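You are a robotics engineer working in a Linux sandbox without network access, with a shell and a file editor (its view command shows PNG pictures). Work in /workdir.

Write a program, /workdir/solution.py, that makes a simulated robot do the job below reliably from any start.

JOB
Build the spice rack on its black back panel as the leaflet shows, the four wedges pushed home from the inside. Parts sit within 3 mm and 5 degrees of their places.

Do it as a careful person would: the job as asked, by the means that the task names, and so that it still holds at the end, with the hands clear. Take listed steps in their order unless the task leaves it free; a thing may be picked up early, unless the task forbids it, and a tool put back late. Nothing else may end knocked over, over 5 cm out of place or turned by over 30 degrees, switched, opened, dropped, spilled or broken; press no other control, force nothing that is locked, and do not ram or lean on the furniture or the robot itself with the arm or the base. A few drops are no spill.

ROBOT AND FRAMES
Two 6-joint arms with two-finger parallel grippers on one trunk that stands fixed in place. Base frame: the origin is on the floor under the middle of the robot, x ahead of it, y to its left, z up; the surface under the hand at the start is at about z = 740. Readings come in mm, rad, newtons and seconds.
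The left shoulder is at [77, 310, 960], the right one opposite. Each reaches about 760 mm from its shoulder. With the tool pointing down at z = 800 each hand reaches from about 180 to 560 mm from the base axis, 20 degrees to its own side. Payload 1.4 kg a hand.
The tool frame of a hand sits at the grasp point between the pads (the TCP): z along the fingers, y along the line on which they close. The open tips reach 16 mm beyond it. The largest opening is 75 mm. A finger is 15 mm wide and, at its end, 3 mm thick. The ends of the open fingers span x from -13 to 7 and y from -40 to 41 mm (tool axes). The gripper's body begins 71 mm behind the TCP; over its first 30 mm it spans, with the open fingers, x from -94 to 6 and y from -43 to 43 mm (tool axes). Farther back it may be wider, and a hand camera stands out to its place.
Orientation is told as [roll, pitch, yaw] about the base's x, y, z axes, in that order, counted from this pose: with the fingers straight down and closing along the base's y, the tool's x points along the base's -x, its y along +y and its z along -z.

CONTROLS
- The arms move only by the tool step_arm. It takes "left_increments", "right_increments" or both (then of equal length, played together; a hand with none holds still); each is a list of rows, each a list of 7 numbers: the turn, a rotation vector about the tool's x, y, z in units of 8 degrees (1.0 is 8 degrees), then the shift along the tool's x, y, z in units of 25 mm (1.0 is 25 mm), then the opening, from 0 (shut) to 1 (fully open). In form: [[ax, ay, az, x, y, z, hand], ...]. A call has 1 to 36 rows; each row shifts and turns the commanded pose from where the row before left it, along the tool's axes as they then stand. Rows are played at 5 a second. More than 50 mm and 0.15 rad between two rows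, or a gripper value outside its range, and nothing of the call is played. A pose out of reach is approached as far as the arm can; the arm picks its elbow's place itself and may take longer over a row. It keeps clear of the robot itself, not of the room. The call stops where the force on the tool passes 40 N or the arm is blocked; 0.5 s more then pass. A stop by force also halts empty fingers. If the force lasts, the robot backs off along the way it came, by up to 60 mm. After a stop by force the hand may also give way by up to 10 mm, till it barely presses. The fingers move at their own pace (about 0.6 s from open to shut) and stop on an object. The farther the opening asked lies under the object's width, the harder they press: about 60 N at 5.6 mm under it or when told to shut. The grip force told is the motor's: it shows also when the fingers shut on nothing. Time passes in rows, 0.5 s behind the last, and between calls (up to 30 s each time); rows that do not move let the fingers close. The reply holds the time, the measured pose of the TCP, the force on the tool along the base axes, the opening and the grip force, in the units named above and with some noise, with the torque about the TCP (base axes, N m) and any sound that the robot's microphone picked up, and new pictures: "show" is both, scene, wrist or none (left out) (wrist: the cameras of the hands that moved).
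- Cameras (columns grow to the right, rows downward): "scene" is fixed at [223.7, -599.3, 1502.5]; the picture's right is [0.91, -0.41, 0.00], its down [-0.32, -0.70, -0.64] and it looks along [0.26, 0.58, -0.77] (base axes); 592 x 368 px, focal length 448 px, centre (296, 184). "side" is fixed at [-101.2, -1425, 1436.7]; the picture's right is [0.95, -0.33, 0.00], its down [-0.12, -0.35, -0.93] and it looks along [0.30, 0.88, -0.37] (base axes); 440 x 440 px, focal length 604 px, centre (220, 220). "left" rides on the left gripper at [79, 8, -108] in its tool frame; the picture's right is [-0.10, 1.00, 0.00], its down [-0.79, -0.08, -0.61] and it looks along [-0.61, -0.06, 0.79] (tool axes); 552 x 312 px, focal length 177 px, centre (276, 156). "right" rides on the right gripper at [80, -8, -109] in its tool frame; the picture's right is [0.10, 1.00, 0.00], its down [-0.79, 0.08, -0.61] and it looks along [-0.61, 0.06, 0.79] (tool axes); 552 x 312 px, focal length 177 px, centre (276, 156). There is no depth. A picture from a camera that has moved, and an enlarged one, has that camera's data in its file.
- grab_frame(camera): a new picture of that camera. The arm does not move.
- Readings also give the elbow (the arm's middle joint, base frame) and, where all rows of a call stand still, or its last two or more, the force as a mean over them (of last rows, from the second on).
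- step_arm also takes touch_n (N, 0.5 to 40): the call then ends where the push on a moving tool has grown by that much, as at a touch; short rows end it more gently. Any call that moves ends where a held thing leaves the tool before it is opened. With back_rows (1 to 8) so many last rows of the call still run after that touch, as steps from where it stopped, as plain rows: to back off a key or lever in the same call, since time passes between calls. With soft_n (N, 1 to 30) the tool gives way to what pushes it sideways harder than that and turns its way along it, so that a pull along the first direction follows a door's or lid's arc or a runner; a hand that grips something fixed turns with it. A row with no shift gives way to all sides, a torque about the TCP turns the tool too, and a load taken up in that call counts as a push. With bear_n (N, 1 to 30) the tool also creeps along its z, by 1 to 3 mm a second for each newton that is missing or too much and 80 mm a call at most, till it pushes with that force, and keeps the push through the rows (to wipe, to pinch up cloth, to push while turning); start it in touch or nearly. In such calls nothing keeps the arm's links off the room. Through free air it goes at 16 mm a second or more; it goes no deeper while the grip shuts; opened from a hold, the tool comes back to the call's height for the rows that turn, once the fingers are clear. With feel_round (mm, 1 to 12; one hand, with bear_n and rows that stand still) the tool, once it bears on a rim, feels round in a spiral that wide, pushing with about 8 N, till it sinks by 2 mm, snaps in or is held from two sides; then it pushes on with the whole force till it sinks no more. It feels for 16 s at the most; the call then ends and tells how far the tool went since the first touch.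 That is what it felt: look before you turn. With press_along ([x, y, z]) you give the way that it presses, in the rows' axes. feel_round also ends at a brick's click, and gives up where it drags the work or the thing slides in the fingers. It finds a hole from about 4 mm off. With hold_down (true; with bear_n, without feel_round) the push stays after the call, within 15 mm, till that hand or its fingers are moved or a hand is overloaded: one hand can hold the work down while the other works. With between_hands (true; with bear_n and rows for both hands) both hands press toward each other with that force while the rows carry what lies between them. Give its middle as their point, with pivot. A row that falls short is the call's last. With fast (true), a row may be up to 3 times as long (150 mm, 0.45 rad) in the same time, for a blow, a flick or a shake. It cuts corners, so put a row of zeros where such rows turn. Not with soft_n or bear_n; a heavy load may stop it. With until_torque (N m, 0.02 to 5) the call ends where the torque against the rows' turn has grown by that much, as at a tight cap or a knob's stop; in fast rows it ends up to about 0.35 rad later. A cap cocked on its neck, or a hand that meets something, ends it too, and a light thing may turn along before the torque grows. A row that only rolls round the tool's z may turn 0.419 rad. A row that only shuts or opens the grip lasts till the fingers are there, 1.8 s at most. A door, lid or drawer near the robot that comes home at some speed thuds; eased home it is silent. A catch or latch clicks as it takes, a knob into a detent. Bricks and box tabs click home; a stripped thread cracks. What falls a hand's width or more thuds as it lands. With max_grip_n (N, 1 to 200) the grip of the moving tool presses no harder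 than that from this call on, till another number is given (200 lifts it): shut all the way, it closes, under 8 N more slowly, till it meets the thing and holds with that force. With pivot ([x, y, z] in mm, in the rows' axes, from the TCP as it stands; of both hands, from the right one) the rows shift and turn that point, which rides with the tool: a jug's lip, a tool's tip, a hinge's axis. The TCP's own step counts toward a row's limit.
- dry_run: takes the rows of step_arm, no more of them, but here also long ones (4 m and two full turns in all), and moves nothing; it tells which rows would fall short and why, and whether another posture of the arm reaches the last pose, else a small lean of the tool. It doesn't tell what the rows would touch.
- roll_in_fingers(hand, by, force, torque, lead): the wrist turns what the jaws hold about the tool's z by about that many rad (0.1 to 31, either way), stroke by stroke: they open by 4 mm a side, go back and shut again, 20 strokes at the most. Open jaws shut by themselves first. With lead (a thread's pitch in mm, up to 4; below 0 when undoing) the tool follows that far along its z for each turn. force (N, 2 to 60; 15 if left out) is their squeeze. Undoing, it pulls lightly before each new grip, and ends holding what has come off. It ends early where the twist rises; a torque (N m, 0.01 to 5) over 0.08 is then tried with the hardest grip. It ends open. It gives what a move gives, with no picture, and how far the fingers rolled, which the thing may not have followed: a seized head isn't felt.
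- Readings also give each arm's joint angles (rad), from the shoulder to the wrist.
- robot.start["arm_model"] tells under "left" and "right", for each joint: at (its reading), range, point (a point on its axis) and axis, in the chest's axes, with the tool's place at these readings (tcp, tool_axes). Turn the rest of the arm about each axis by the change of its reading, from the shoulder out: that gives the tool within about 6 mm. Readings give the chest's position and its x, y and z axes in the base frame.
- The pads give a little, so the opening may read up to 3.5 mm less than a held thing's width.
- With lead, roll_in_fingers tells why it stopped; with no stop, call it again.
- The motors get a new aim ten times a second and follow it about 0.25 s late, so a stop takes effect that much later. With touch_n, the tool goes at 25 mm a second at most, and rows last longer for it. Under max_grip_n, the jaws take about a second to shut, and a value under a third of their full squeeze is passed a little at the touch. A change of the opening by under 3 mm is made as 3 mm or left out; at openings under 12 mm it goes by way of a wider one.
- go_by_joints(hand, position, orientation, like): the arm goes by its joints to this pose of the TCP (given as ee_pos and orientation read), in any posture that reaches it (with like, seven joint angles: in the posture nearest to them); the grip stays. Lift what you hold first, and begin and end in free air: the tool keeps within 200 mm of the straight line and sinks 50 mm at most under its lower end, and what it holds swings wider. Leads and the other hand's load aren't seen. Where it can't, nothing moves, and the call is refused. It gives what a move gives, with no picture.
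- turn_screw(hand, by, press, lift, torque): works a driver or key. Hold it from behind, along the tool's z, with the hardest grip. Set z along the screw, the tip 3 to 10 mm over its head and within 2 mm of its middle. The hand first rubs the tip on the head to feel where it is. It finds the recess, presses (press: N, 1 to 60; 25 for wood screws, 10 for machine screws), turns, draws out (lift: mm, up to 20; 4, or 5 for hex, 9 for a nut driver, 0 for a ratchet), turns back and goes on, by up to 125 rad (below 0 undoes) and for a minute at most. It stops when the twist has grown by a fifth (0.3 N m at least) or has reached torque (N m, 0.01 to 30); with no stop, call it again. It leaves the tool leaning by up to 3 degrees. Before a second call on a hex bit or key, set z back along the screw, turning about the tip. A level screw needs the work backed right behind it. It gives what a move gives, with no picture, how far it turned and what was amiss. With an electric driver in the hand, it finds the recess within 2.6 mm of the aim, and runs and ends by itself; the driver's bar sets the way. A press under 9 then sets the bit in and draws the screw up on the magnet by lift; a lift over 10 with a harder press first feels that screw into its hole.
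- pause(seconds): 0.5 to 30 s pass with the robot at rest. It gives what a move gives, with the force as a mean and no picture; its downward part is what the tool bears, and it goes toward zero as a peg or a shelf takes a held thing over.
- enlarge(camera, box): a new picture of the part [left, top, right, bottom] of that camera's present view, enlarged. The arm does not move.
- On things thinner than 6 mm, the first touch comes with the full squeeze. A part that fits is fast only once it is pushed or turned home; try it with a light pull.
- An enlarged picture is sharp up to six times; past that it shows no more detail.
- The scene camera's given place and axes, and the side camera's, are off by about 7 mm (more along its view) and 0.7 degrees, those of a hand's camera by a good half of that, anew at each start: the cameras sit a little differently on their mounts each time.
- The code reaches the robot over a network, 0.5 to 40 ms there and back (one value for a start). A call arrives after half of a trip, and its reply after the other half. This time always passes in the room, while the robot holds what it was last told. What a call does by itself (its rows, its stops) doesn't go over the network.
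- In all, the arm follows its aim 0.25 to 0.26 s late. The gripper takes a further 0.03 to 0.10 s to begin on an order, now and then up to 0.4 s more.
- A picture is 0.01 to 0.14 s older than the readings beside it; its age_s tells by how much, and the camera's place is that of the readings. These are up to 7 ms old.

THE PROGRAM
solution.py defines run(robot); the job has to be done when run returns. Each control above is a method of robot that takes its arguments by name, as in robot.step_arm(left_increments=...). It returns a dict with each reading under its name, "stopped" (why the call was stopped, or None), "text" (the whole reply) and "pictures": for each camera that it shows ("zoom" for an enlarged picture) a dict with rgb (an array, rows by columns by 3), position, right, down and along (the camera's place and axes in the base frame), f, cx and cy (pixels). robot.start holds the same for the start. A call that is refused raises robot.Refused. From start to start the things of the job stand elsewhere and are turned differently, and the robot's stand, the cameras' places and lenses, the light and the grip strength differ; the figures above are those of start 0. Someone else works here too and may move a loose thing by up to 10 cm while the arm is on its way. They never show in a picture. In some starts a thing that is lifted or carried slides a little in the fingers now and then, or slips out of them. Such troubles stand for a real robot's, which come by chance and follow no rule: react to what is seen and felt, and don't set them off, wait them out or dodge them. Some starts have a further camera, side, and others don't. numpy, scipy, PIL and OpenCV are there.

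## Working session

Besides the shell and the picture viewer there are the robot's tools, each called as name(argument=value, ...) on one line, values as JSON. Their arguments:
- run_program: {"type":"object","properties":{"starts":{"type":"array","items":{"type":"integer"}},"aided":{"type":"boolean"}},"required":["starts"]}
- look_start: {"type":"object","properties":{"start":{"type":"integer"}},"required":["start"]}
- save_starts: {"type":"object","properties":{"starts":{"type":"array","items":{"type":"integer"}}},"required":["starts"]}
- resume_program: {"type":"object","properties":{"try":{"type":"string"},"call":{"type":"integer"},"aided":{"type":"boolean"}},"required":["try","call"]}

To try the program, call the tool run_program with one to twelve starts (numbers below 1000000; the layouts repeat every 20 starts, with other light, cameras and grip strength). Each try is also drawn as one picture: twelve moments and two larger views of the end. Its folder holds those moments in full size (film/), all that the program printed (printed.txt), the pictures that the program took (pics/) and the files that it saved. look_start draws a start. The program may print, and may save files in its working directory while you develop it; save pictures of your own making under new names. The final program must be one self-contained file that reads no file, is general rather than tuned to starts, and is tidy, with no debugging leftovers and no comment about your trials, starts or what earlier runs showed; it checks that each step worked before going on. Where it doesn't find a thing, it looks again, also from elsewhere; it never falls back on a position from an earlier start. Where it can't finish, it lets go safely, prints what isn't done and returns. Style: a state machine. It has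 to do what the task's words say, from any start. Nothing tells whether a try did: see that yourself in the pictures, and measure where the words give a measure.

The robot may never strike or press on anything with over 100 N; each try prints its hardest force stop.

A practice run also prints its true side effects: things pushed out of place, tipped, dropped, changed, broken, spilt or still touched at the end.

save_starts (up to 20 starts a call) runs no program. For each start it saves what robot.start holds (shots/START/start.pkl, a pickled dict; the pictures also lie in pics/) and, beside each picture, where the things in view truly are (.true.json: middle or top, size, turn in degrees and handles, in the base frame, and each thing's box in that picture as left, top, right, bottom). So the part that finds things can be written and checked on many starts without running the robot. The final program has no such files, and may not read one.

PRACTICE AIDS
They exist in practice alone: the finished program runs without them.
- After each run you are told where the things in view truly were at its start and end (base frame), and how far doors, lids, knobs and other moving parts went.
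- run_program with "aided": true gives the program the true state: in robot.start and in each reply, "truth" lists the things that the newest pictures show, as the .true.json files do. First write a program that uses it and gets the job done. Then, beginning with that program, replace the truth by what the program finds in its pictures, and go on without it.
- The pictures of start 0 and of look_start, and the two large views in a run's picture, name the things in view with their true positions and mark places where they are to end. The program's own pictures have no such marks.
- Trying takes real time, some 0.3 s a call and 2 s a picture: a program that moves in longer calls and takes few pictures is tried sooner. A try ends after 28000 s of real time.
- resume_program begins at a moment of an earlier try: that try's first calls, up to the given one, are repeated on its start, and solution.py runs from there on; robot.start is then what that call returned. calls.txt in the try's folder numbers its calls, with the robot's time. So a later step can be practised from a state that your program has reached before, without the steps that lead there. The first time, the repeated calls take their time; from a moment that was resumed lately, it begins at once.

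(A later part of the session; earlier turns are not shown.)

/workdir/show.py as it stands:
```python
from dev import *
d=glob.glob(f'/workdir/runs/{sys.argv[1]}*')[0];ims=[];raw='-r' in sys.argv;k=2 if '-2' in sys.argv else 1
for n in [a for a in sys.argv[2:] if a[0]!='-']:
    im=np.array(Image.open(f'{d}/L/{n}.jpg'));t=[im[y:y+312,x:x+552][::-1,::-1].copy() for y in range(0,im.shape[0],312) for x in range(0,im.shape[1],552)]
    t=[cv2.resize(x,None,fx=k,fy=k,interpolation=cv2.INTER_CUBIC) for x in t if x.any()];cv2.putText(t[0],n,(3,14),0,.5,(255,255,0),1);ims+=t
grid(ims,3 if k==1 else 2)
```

```bash
cd /workdir; f(){ cut -c1-300 runs/031_start$1/log.txt | grep -v "^  look.*[0-9]$" | sed -n "$2"; }; echo 40; f 40 '/rail u/,$p' | grep -v "^  look.*moved $" | tail -n +1 | cut -c1-260 | tail -75
```

```text
40
   push L105[-2.3 0.5 -1.1|-2.4 0.8 -1.8] Fz -1
   push L106[-2.0 -0.0 -3.7|-1.7 1.1 0.5] Fz -0
   push L107[-1.9 -0.1 -3.6|-1.6 1.3 5.2] Fz 6
   sway L108[-0.4 -0.1 -8.1|-0.0 0.0 2.7] Fz -1
   push L109[-0.4 -0.3 -5.0|-0.3 0.5 -0.3] Fz -0
   push L110[-0.3 -0.2 -0.0|-0.3 0.4 0.4] Fz 7
release c813
off by [-0.2  0.  -0.   0.1  0.1 -0.2]
choose c822 1s -> pick_up left rail u30 turn180 tilt16 cost 2.4 from (416.7 335.5 744.5 | -0.0 0.0 -179.6) SLOT (0.0 58.0 70.5 | 0.0 0.0 180.0)
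pick_up c822
line_up c834
insert c843
   home [1.6 1.3 -0.0|1.4 0.3 -1.5] [0.5 0.1 -0.9|0.5 0.6 -0.8] [-0.5 -0.6 0.4|-0.4 0.4 1.3]  look116 c852 UNDO rail 0.82/518 back 0.33/139 side 0.78/130 side 0.87/69 shelf 0.70/86 shelf 0.67/83 divider 0.57/54 rail 0.79/253 | moved f 0.7/0.1
 L117[-0.1 -1.5 0.2|-0.0 -0.6 0.8] [-0.6 -0.3 1.2|-0.4 1.0 2.0] [-1.0 0.1 2.3|-0.9 0.1 3.0] [-0.2 1.1 -0.5|-0.2 0.9 -0.6] [-0.2 0.3 -0.2|-0.2 0.4 0.2]  look118 c862 UNDO rail 0.82/515 back 0.31/139 side 0.83/130 side 0.84/69 shelf 0.74/87 shelf 0.69/81 divider
 L119[0.7 -0.3 0.4|0.7 -0.7 0.8]
   push  look120 c869 UNDO rail 0.81/506 back 0.31/140 side 0.80/133 side 0.82/67 shelf 0.72/86 shelf 0.67/86 divider 0.52/54 rail 0.81/259 | moved 
 L121[1.0 0.3 -0.1|1.0 -0.1 0.1] Fz 2
   push  look122 c876 UNDO rail 0.81/514 back 0.29/141 side 0.69/129 side 0.78/73 shelf 0.65/84 shelf 0.62/86 divider 0.27/56 rail 0.82/260 | moved f 1.0/0.1 back 1.7/0.1 f 0.8/0.1
 L124[-1.2 -0.7 0.4|-0.6 -0.2 4.3] Fz -2
   sway  look125 c883 UNDO rail 0.82/517 back 0.26/133 side 0.67/132 side 0.81/72 shelf 0.71/82 shelf 0.64/87 divider 0.32/59 rail 0.76/257 | moved back 1.0/0.4 f 0.8/0.2
 L127[-1.4 -0.2 1.1|-1.0 -0.9 3.6] Fz 2
back_off c883
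line_up c884
insert c893
   home [2.1 2.3 -1.6|1.6 1.2 -5.2] [0.5 0.0 -0.0|0.4 -1.1 -0.6] [-0.1 -0.6 2.5|-0.1 -0.9 2.4] [0.4 0.7 -1.3|0.3 0.6 -1.9] [0.1 0.7 -0.2|-0.0 0.5 -1.1]  look130 c904 UNDO rail 0.81/512 back 0.27/140 side 0.79/128 side 0.83/70 shelf 0.73/86 shelf 0.65/83 divide
 L131[-0.1 0.1 0.5|-0.2 0.2 -0.4]
   push  look132 c911 UNDO rail 0.81/494 back 0.29/146 side 0.86/111 side 0.79/68 shelf 0.71/86 shelf 0.69/86 divider 0.52/56 rail 0.82/258 | moved f 0.8/0.1
 L133[-0.4 1.0 -0.1|-0.3 1.9 0.1] Fz -1
   push  look134 c918 UNDO rail 0.80/504 back 0.27/139 side 0.69/127 side 0.79/73 shelf 0.64/84 shelf 0.66/85 divider 0.29/58 rail 0.79/257 | moved back 1.9/0.1
 L136[-1.6 -2.0 1.6|-0.9 -0.7 5.7] Fz -0
   sway  look137 c925 UNDO rail 0.61/498 back 0.25/134 side 0.47/120 side 0.79/72 shelf 0.61/83 shelf 0.62/88 divider 0.29/58 rail 0.76/261 | moved f 1.6/0.3 back 1.2/0.3 f 1.1/0.3
 L142[-1.7 -1.1 1.7|-1.1 -0.4 5.6] Fz -2
back_off c931
line_up c932
insert c940
   home [-0.0 2.8 -2.1|0.0 2.7 -1.9] [-1.0 0.8 -0.5|-0.8 0.8 0.4] [-1.2 0.5 1.5|-1.0 0.6 2.3] [-0.2 0.4 -0.4|-0.1 0.4 0.4]  look145 c950 UNDO rail 0.81/513 back 0.23/138 side 0.85/127 side 0.84/75 shelf 0.72/86 shelf 0.64/84 divider 0.56/55 rail 0.78/258 | mov
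 L146[-1.4 0.5 0.3|-1.4 1.2 0.7] [-0.4 -0.1 -0.7|-0.3 0.4 -0.2]  look147 c957 UNDO rail 0.80/513 back 0.27/141 side 0.82/125 side 0.85/72 shelf 0.72/87 shelf 0.66/85 divider 0.55/55 rail 0.79/258 | moved f 1.3/0.1 f 0.9/0.1
 L148[-0.2 0.1 -0.9|-0.1 0.4 -0.6]
   push  look149 c964 UNDO rail 0.79/501 back 0.27/142 side 0.79/123 side 0.82/72 shelf 0.71/85 shelf 0.64/89 divider 0.55/55 rail 0.81/258 | moved f 1.0/0.1 f 0.9/0.1
 L150[0.2 -0.1 1.0|0.3 -0.1 1.4] Fz 1
   push  look151 c971 UNDO rail 0.80/506 back 0.23/135 side 0.85/127 side 0.80/74 shelf 0.69/83 shelf 0.66/86 divider 0.47/59 rail 0.77/258 | moved f 0.9/0.2 back 2.1/0.2 f 0.7/0.2
 L152[-1.4 -2.1 1.3|-0.6 -1.5 5.7] Fz -1
   sway  look153 c978 UNDO rail 0.84/518 back 0.27/147 side 0.88/107 side 0.78/77 shelf 0.65/81 shelf 0.71/92 divider 0.57/60 rail 0.81/260 | moved rail 0.3/0.9 back 0.8/0.2
 L154[-7.7 -2.8 3.5|-7.5 -0.8 5.0] Fz -0
back_off c978
line_up c979
insert c988
   home [2.2 1.6 -1.5|1.7 0.9 -4.9] [1.9 0.4 -0.2|1.9 -0.4 -0.5] [0.3 0.7 0.3|0.3 0.6 -0.1] [-0.2 -0.8 1.9|-0.2 -0.7 1.8] [1.2 1.0 -1.4|1.2 0.7 -1.7] [-0.1 -0.3 0.6|-0.1 -0.1 0.7]  look157 c1000 UNDO rail 0.84/507 back 0.26/131 side 0.83/129 side 0.83/70 shelf
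 L158[-0.9 -0.3 1.1|-0.9 0.2 0.8]
   push  look159 c1007 UNDO rail 0.82/498 back 0.28/133 side 0.85/115 side 0.81/67 shelf 0.71/85 shelf 0.70/93 divider 0.46/52 rail 0.79/266 | moved f 0.8/0.1 f 0.7/0.1
 L160[-0.2 0.8 0.1|-0.3 1.2 -0.6] Fz 0
   push  look161 c1014 UNDO rail 0.82/495 back 0.27/130 side 0.73/128 side 0.71/73 shelf 0.64/83 shelf 0.71/89 divider 0.25/52 rail 0.76/271 | moved f 0.8/0.2 back 2.4/0.2
 L163[-1.6 -1.9 1.4|-1.0 -1.3 5.5] Fz -2
   sway  look164 c1021 UNDO rail 0.82/496 back 0.28/129 side 0.74/127 side 0.74/72 shelf 0.66/82 shelf 0.69/95 divider 0.26/54 rail 0.73/266 | moved back 1.2/0.4
 L166[-1.2 -0.6 0.1|-0.8 -0.4 2.6] Fz 0
   push  look167 c1028 UNDO rail 0.79/485 back 0.27/126 side 0.83/115 side 0.68/47 shelf 0.68/84 shelf 0.66/105 divider 0.23/53 rail 0.79/261 | moved 
 L169[-1.1 -0.6 2.6|-0.9 0.2 5.7] Fz 0
   sway  look170 c1035 UNDO rail 0.80/477 back 0.27/128 side 0.87/99 side 0.67/52 shelf 0.69/80 shelf 0.65/107 divider 0.38/37 rail 0.81/264 | moved back 1.1/0.5
 L172[-0.9 0.3 -2.7|-0.7 0.1 0.1] Fz 0
   push  look173 c1042 UNDO rail 0.71/469 back 0.22/142 side 0.83/102 side 0.74/53 shelf 0.68/79 shelf 0.64/106 divider 0.33/36 rail 0.84/274 | moved 
 L178[-0.9 -0.3 2.1|-0.9 0.4 3.4] Fz -1
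   sway  look179 c1055 UNDO rail 0.73/469 back 0.24/143 side 0.79/104 side 0.78/51 shelf 0.67/79 shelf 0.63/108 divider 0.39/36 rail 0.81/272 | moved 
 L181[-0.9 -0.3 1.5|-0.9 -0.1 2.5] Fz -1
   push  look182 c1062 UNDO rail 0.72/365 back 0.36/108 side 0.91/170 side 0.75/87 shelf 0.63/71 shelf 0.66/114 divider 0.58/33 rail 0.82/296 | moved f 1.1/0.1 back 1.1/0.2
 L183[-0.6 0.3 -3.0|-0.6 0.4 -2.1] Fz -1
   push  look184 c1069 UNDO rail 0.75/363 back 0.36/102 side 0.87/199 side 0.64/117 shelf 0.64/64 shelf 0.57/139 divider 0.56/34 rail 0.84/298 | moved back 0.9/0.1
 L185[0.1 0.3 0.1|0.1 0.6 0.0] Fz 1
release c1069
off by [ 0.1  0.4 -0.   0.1 -0.  -0.1]
choose c1078 2s -> pick_up left wedge u-18 turn0 tilt24 cost 3.2 from (621.7 310.1 751.0 | 0.0 -0.0 -14.2) SLOT (101.0 -32.0 86.0 | 0.0 0.0 0.0)
pick_up c1078
line_up c1091
Setback: a wedge cannot be made out in the fingers
recover c1099
END c1099 7 mounted; real 28 min cpu 227 s
```

```bash
cd /workdir; ls runs/031_start50 runs/031_start50/film | head -30; python show.py 031_start50 108 112
```

```text
runs/031_start50:
L
calls.txt
film
film.png
log.txt
pics
printed.txt
solution.py

runs/031_start50/film:
00_0s.png
01_24s.png
02_76s.png
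03_106s.png
04_132s.png
05_169s.png
06_210s.png
07_262s.png
08_325s.png
09_422s.png
10_521s.png
11_619s.png
```

View /workdir/v/z.png

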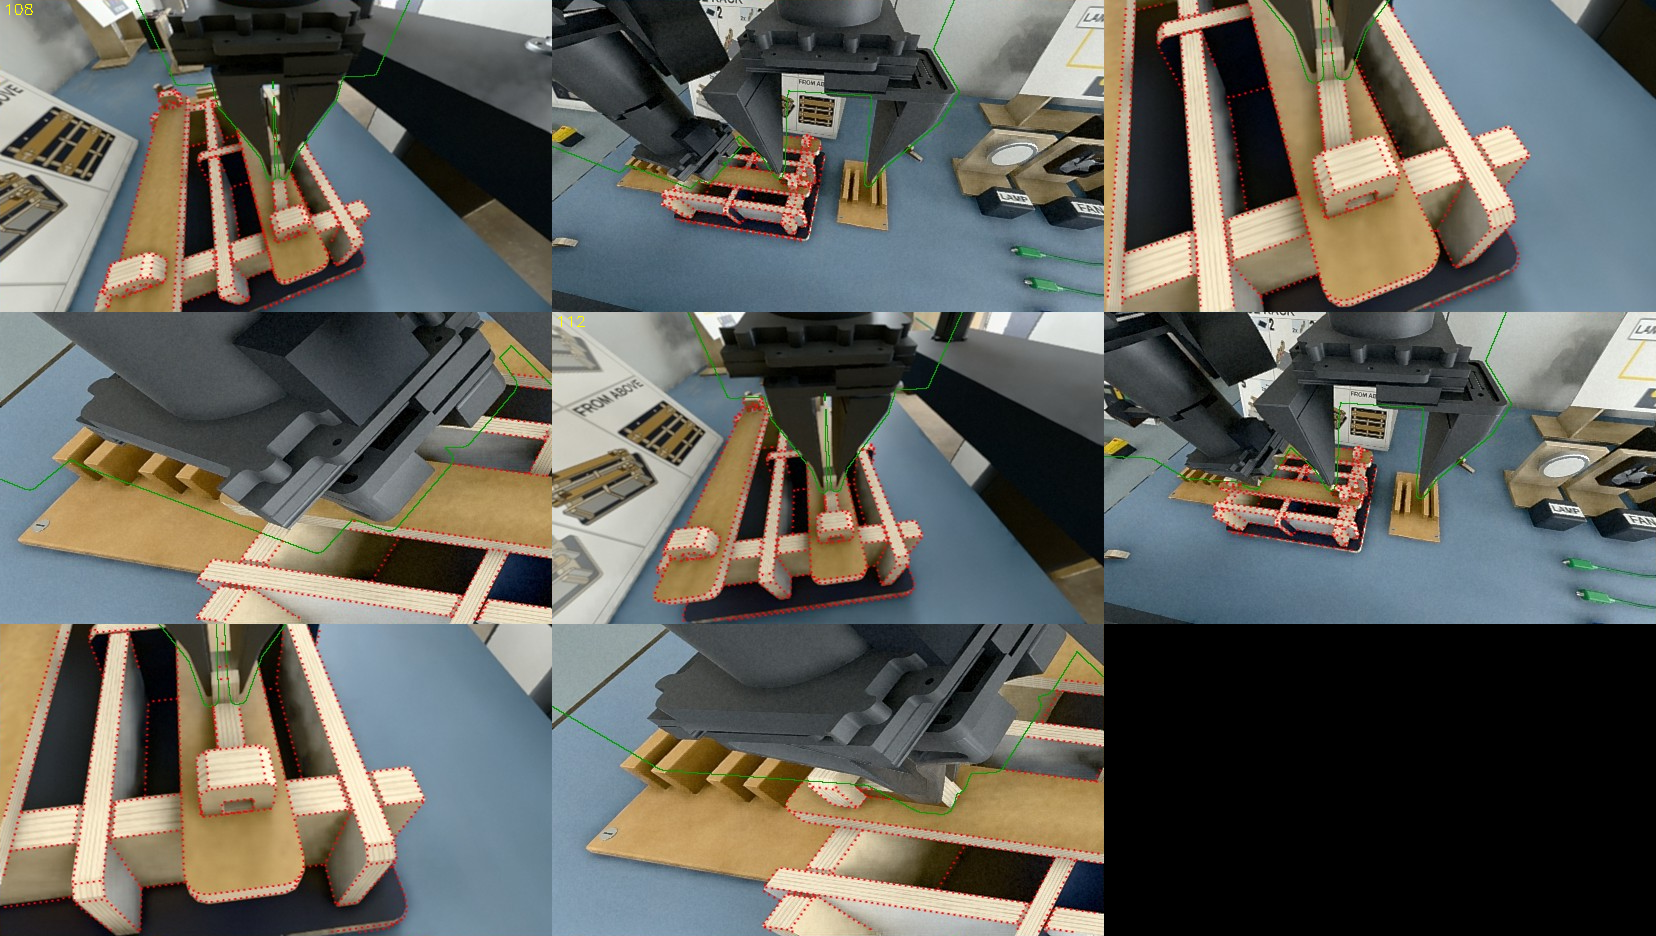

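View /workdir/runs/031_start50/film.png

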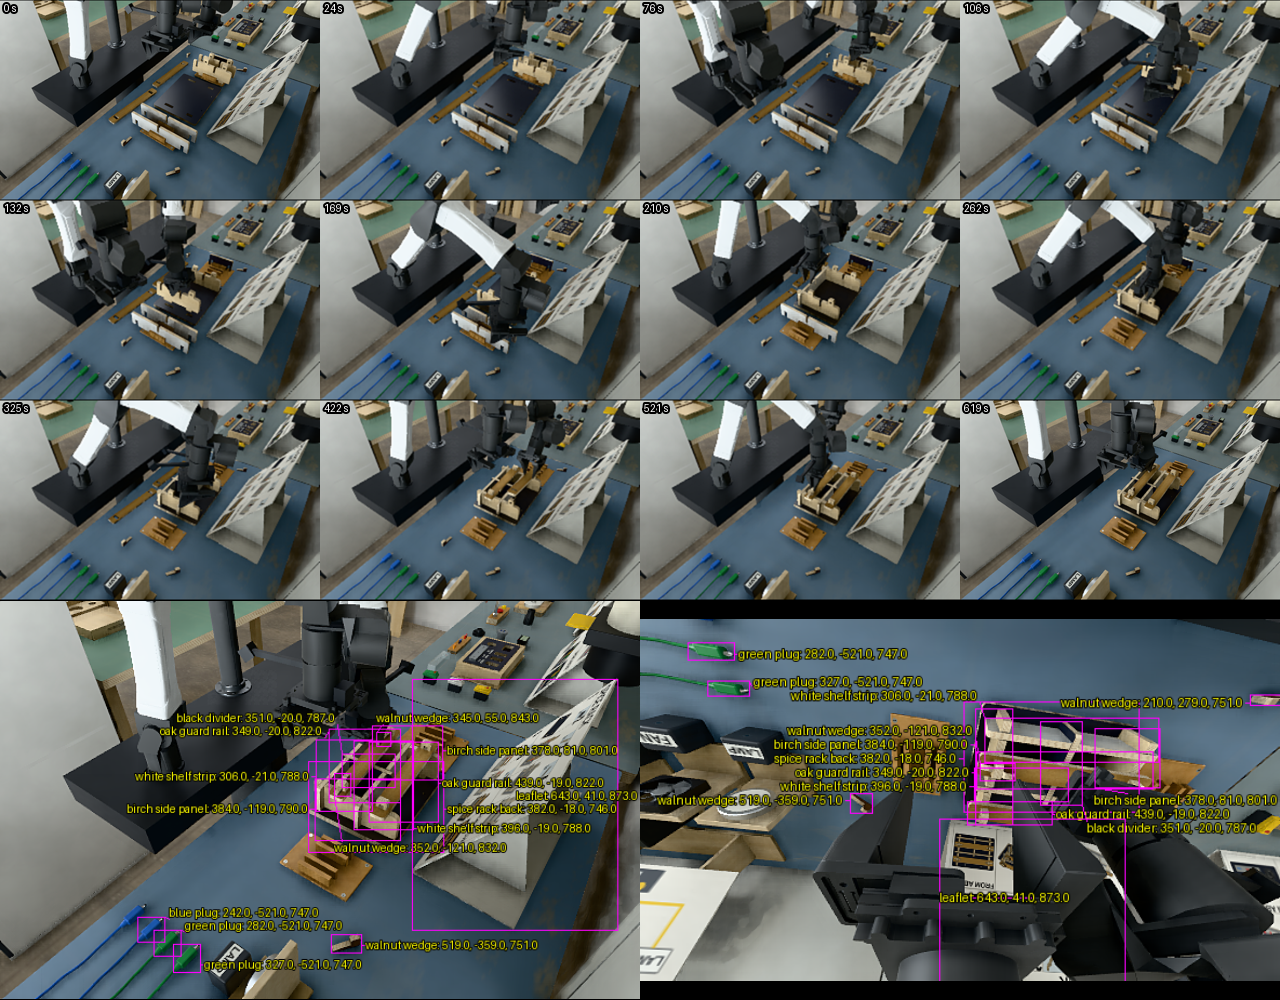

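```bash
cd /workdir; f(){ cut -c1-300 runs/031_start$1/log.txt | grep -v "^  look.*[0-9]$" | grep -v "^  look.*moved $" | sed -n "$2" | cut -c1-220; }; echo 41; f 41 '1,14p'; f 41 '/rail u.*SLOT/,$p' | head -40; echo 44;  f 44 '/rail u.*SLOT/,$p'; tail -8 runs/031_start44/log.txt | cut -c1-250; echo 40; tail -9 runs/031_start40/log.txt | cut -c1-250; echo 42; tail -28 runs/031_start42/log.txt | cut -c1-200
```

```text
41
survey c4
  survey 105s ba 1.0/-0.0 si 0.5/0.0 sh 0.8/-0.0 ra 1.0/0.3 we 1.0/0.1 we 3.8/-2.4 si 0.5/-0.0 sh 1.1/0.0 ra 4.6/0.3 we 2.3/-2.9 we 1.2/0.7 di 0.6/-0.1
choose c37 13s -> pick_up right rail u-30 turn0 tilt16 cost 3.8 from (321.7 -207.2 744.1 | -0.0 0.1 101.3) to (608.0 -392.0 744.5 | 0.0 0.0 15.0)
pick_up c37
put_down c49
choose c59 4s -> pick_up left rail u30 turn180 tilt8 cost 2.8 from (296.9 80.0 744.5 | -0.0 -0.1 91.3) to (412.0 288.0 744.5 | 0.0 0.0 180.0)
pick_up c59
put_down c73
choose c91 2s -> draw_back_near
draw_back_near c91
  TEXT c108 right hand out of reach, approached as far as the arm can: row 1 (row 1: the arm can't take that pose from this posture; short by 0.0 mm and 0.07 rad)
Setback: the right arm fell short
recover c108
survey c108
choose c620 2s -> pick_up right rail u-30 turn0 tilt16 cost 1.3 from (606.8 -391.6 744.6 | -0.0 0.1 14.8) SLOT (0.0 -32.0 70.5 | 0.0 0.0 180.0)
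pick_up c620
line_up c633
insert c642
   home [1.4 1.1 0.6|1.2 -0.5 -0.7] [0.6 0.3 0.1|0.6 -0.1 -0.0] [-0.3 0.6 0.2|-0.3 0.2 0.1] L73[-0.0 0.6 1.1|-0.2 0.2 0.1]
   push L74[0.1 0.4 1.3|-0.0 0.2 0.3] Fz 1
   push L75[-2.1 0.8 -2.8|-1.9 1.0 -1.1] Fz 1
   push L76[-1.8 0.5 -3.6|-1.7 1.6 -0.8] Fz 1
   push L77[-1.7 0.2 -3.3|-1.4 1.6 5.0] Fz 3
   sway L78[-0.4 0.0 -8.4|0.1 0.2 3.3] Fz 0
back_off c686
line_up c687
insert c697
   home [1.8 0.7 4.7|1.3 0.7 1.1] [2.0 0.3 3.7|1.5 1.4 0.6] [1.8 -0.2 1.9|1.5 0.1 -0.2] [2.0 0.1 0.6|1.8 -0.9 -0.8] [2.3 -0.0 0.6|2.2 -0.7 -0.4] [1.3 0.3 0.6|1.3 -0.2 0.1] [1.2 0.8 0.5|1.0 0.3 -0.7] [1.2 0.5 -0.0|1.1 0.2
 L88[1.9 -1.1 -4.6|3.2 -1.2 2.8] [-0.8 -0.2 -1.4|-0.6 -0.2 -0.1]  look89 c720 UNDO rail 0.82/490 back 0.56/207 side 0.24/127 side 0.63/92 shelf 0.09/99 shelf 0.13/123 divider 0.27/105 | moved f 1.1/0.2 back 0.9/0.1 f 0.9
 L93[0.6 -1.4 -2.0|1.0 -0.9 0.3] [0.1 -1.0 -0.8|0.3 -0.7 0.7]  look94 c727 UNDO rail 0.81/495 back 0.56/205 side 0.20/127 side 0.69/97 shelf 0.07/96 shelf 0.25/122 divider 0.28/104 | moved f 1.6/0.3
 L98[-1.0 -0.9 -0.9|-0.7 -0.7 0.7]
   push  look99 c734 UNDO rail 0.84/492 back 0.84/210 side 0.27/117 side 0.87/106 shelf 0.06/101 shelf 0.15/119 divider 0.19/94 | moved f 0.8/0.2 back 0.8/0.0 f 0.7/0.1
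 L103[-1.6 -0.7 -0.8|-1.4 -0.7 0.5] Fz -2
   push  look104 c741 UNDO rail 0.91/475 back 0.79/215 side 0.45/121 side 0.50/112 shelf 0.65/124 shelf 0.22/136 divider 0.31/101 | moved f 3.4/0.5 back 1.2/1.0 f 3.9/0.5
 L106[-0.2 -0.2 -6.6|0.4 -1.0 -2.9] Fz -2
   push  look107 c748 UNDO rail 0.90/472 back 0.38/205 side 0.81/118 side 0.97/118 shelf 0.84/135 shelf 0.90/126 divider 0.78/97 | moved f 2.1/0.7 back 0.7/0.8 f 2.4/0.4
 L108[-1.5 0.4 -6.9|-0.8 2.1 1.7] Fz -1
   push L109[-1.9 0.5 -4.5|-1.6 2.2 5.3] Fz -2
   sway L110[-1.4 0.2 -3.5|-1.2 -0.1 3.9] Fz -1
back_off c762
line_up c763
insert c772
   home [0.4 -0.2 1.9|0.6 -0.7 0.6] [0.1 0.2 -0.2|-0.0 0.0 0.4] L112[0.9 0.1 -0.4|0.8 0.1 0.3] [-0.3 1.3 -0.5|-0.4 0.4 -0.1] [0.2 0.3 0.1|0.2 0.6 -0.3] L113[-0.3 -0.2 0.1|-0.3 -0.3 0.3]
   push L114[-0.1 -0.9 0.3|-0.2 -0.8 0.6] Fz 1
   push L115[0.8 -0.5 0.0|0.2 0.5 3.8] Fz -0
   sway L116[0.9 -0.4 -0.1|0.6 -0.3 1.7] Fz 1
   push L117[0.6 0.1 0.3|0.5 1.5 3.1] Fz -0
   sway L118[0.6 0.2 -0.9|0.6 0.8 0.2] Fz 0
   push L119[1.2 0.2 -0.3|1.0 1.1 5.4] Fz 2
   sway L120[0.8 0.2 -1.2|0.7 0.9 5.4] Fz 3
back_off c837
line_up c838
insert c846
   home [1.3 1.1 4.1|0.9 -0.4 1.6] [0.6 1.1 2.3|0.5 0.6 1.2] [-0.2 0.0 -0.2|-0.1 0.3 0.4] L122[-0.1 -0.9 0.4|-0.0 -0.4 1.1] [-0.3 -0.1 -0.7|-0.1 0.4 0.4] L123[0.5 0.5 -0.4|0.6 0.4 0.5]
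44
choose c596 2s -> pick_up left rail u30 turn180 tilt8 cost 0.9 from (348.5 243.1 744.7 | 0.1 -0.0 -119.9) SLOT (0.0 -32.0 70.5 | 0.0 0.0 180.0)
pick_up c596
line_up c612
insert c616
   home [1.4 0.6 3.3|1.3 1.0 2.5] [1.0 0.1 0.3|1.0 -0.0 0.8] [-0.6 -0.6 -0.1|-0.5 -0.2 0.4]  look78 c622  rail 0.62/253 back 0.94/16 side 0.85/97 side 0.75/32 shelf 0.88/51 shelf 0.89/81 divider 0.71/56 | moved 
 L80[-1.0 -0.5 -0.1|-1.0 0.6 -0.4] [-0.4 -0.0 -0.8|-0.5 1.0 -1.1] [0.5 -0.4 0.3|0.5 0.3 0.4]  look81 c633  rail 0.60/242 back 0.93/15 side 0.88/80 side 0.81/32 shelf 0.88/48 shelf 0.91/81 divider 0.80/54 | moved f 1.0/0.
 L82[-0.1 0.4 -0.3|0.9 -0.3 5.1] [0.3 1.2 0.6|0.5 0.9 1.5] [-1.8 0.3 0.2|-1.6 0.5 1.2] [-0.6 -0.1 -0.1|-0.4 -0.4 0.8]  look83 c642  rail 0.64/236 back 0.93/15 side 0.83/82 side 0.76/33 shelf 0.92/49 shelf 0.90/80 divider
 L85[-2.4 -0.4 -0.2|-1.5 -2.4 5.0] [-0.4 -0.4 0.2|-0.3 -1.6 0.7] [-0.6 -0.1 0.2|-0.6 -0.8 0.5]  look86 c653  rail 0.52/228 back 0.87/15 side 0.80/96 side 0.67/27 shelf 0.87/55 shelf 0.91/75 divider 0.86/51 | moved f 0.7/

Setback: a rail cannot be made out in the fingers
recover c659
END c659 5 mounted; real 15 min cpu 120 s
  look85 c648  rail 0.60/248 back 0.93/15 side 0.71/94 side 0.76/29 shelf 0.88/50 shelf 0.91/80 divider 0.74/54 | moved 
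 L85[-2.4 -0.4 -0.2|-1.5 -2.4 5.0] [-0.4 -0.4 0.2|-0.3 -1.6 0.7] [-0.6 -0.1 0.2|-0.6 -0.8 0.5]  look86 c653  rail 0.52/228 back 0.87/15 side 0.80/96 side 0.67/27 shelf 0.87/55 shelf 0.91/75 divider 0.86/51 | moved f 0.7/0.1
  look87 c656  rail 0.52/228 back 0.87/15 side 0.79/95 side 0.67/27 shelf 0.87/55 shelf 0.91/75 divider 0.84/51 | moved 
  look88 c659  rail 0.53/228 back 0.87/15 side 0.79/94 side 0.67/27 shelf 0.87/55 shelf 0.91/75 divider 0.86/51 | moved 

Setback: a rail cannot be made out in the fingers
recover c659
END c659 5 mounted; real 15 min cpu 120 s
40
  look190 c1095 UNDO wedge 0.00/12 back 1.00/2 side 0.85/75 shelf 0.84/38 shelf 0.59/32 divider 0.67/27 rail 0.56/63 rail 0.92/74 | moved wedge 2.0/0.1
  look191 c1095  back 1.00/2 side 0.85/75 shelf 0.84/38 shelf 0.59/32 divider 0.67/27 rail 0.56/63 rail 0.92/74 | moved 
  look192 c1097 UNDO wedge 0.00/28 back 1.00/2 side 0.84/77 shelf 0.83/41 shelf 0.59/32 divider 0.70/27 rail 0.46/70 rail 0.92/78 | moved wedge 9.2/1.6
  look193 c1097  back 1.00/2 side 0.84/77 shelf 0.83/41 shelf 0.62/32 divider 0.70/27 rail 0.46/70 rail 0.92/78 | moved 
  look194 c1099 UNDO wedge 0.04/24 back 1.00/2 side 0.81/84 shelf 0.79/39 shelf 0.72/32 divider 0.78/27 rail 0.51/65 rail 0.94/80 | moved wedge 10.0/7.0
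  look195 c1099  back 1.00/2 side 0.81/84 shelf 0.79/39 shelf 0.72/32 divider 0.78/27 rail 0.51/65 rail 0.94/80 | moved 
Setback: a wedge cannot be made out in the fingers
recover c1099
END c1099 7 mounted; real 28 min cpu 227 s
42
  look18 c153  side 0.96/368 back 0.88/220 | moved 
choose c153 2s -> draw_back_near
draw_back_near c153
  look19 c157  back 0.68/184 | moved back 1.2/0.2
  look20 c161  back 0.63/155 | moved 
  look21 c166 UNDO back 0.39/36 | moved 
  look22 c169  back 0.83/46 | moved back 2.3/0.2
choose c169 2s -> draw_back_near
draw_back_near c169
  look23 c173  back 0.89/96 | moved back 1.9/0.2
  look24 c177  back 0.81/90 | moved 
  look25 c181  back 0.48/44 | moved back 4.0/0.6
  look26 c183  back 0.44/45 | moved back 5.2/1.4
  look27 c185  back 0.40/45 | moved back 5.9/1.6
  look28 c187 UNDO back 0.39/44 | moved back 5.4/1.8
  look29 c190 UNDO back 0.18/65 | moved back 8.2/0.9
Setback: the back panel is not where it was drawn to
recover c190
survey c190
  survey 57s [('back', '(413.3 3.4 745.4 | 0.0 0.0 90.4)'), ('rail', '(578.9 -359.5 744.6 | -0.0 0.0 15.0)'), ('rail', '(561.5 335.9 744.4 | -0.0 -0.0 -180.0)'), ('shelf', '(499.3 -269.0 776.0 | -0.3 
choose c226 1s -> draw_back_near
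draw_back_near c226
Setback: the back panel cannot be reached
recover c226
survey c226
  survey 26s [('back', '(413.3 3.4 745.4 | 0.0 0.0 90.4)'), ('rail', '(578.9 -359.5 744.6 | -0.0 0.0 15.0)'), ('rail', '(561.5 335.9 744.4 | -0.0 -0.0 -180.0)'), ('shelf', '(499.3 -269.0 776.0 | -0.3 
Setback: the left arm cannot get to where it is needed
END c239 0 mounted; real 6 min cpu 84 s
```

```bash
cd /workdir; python show.py 031_start44 78 86 -2; cp v/z.png v/z1.png; python show.py 031_start40 188 190
```

```text
(no output)
```

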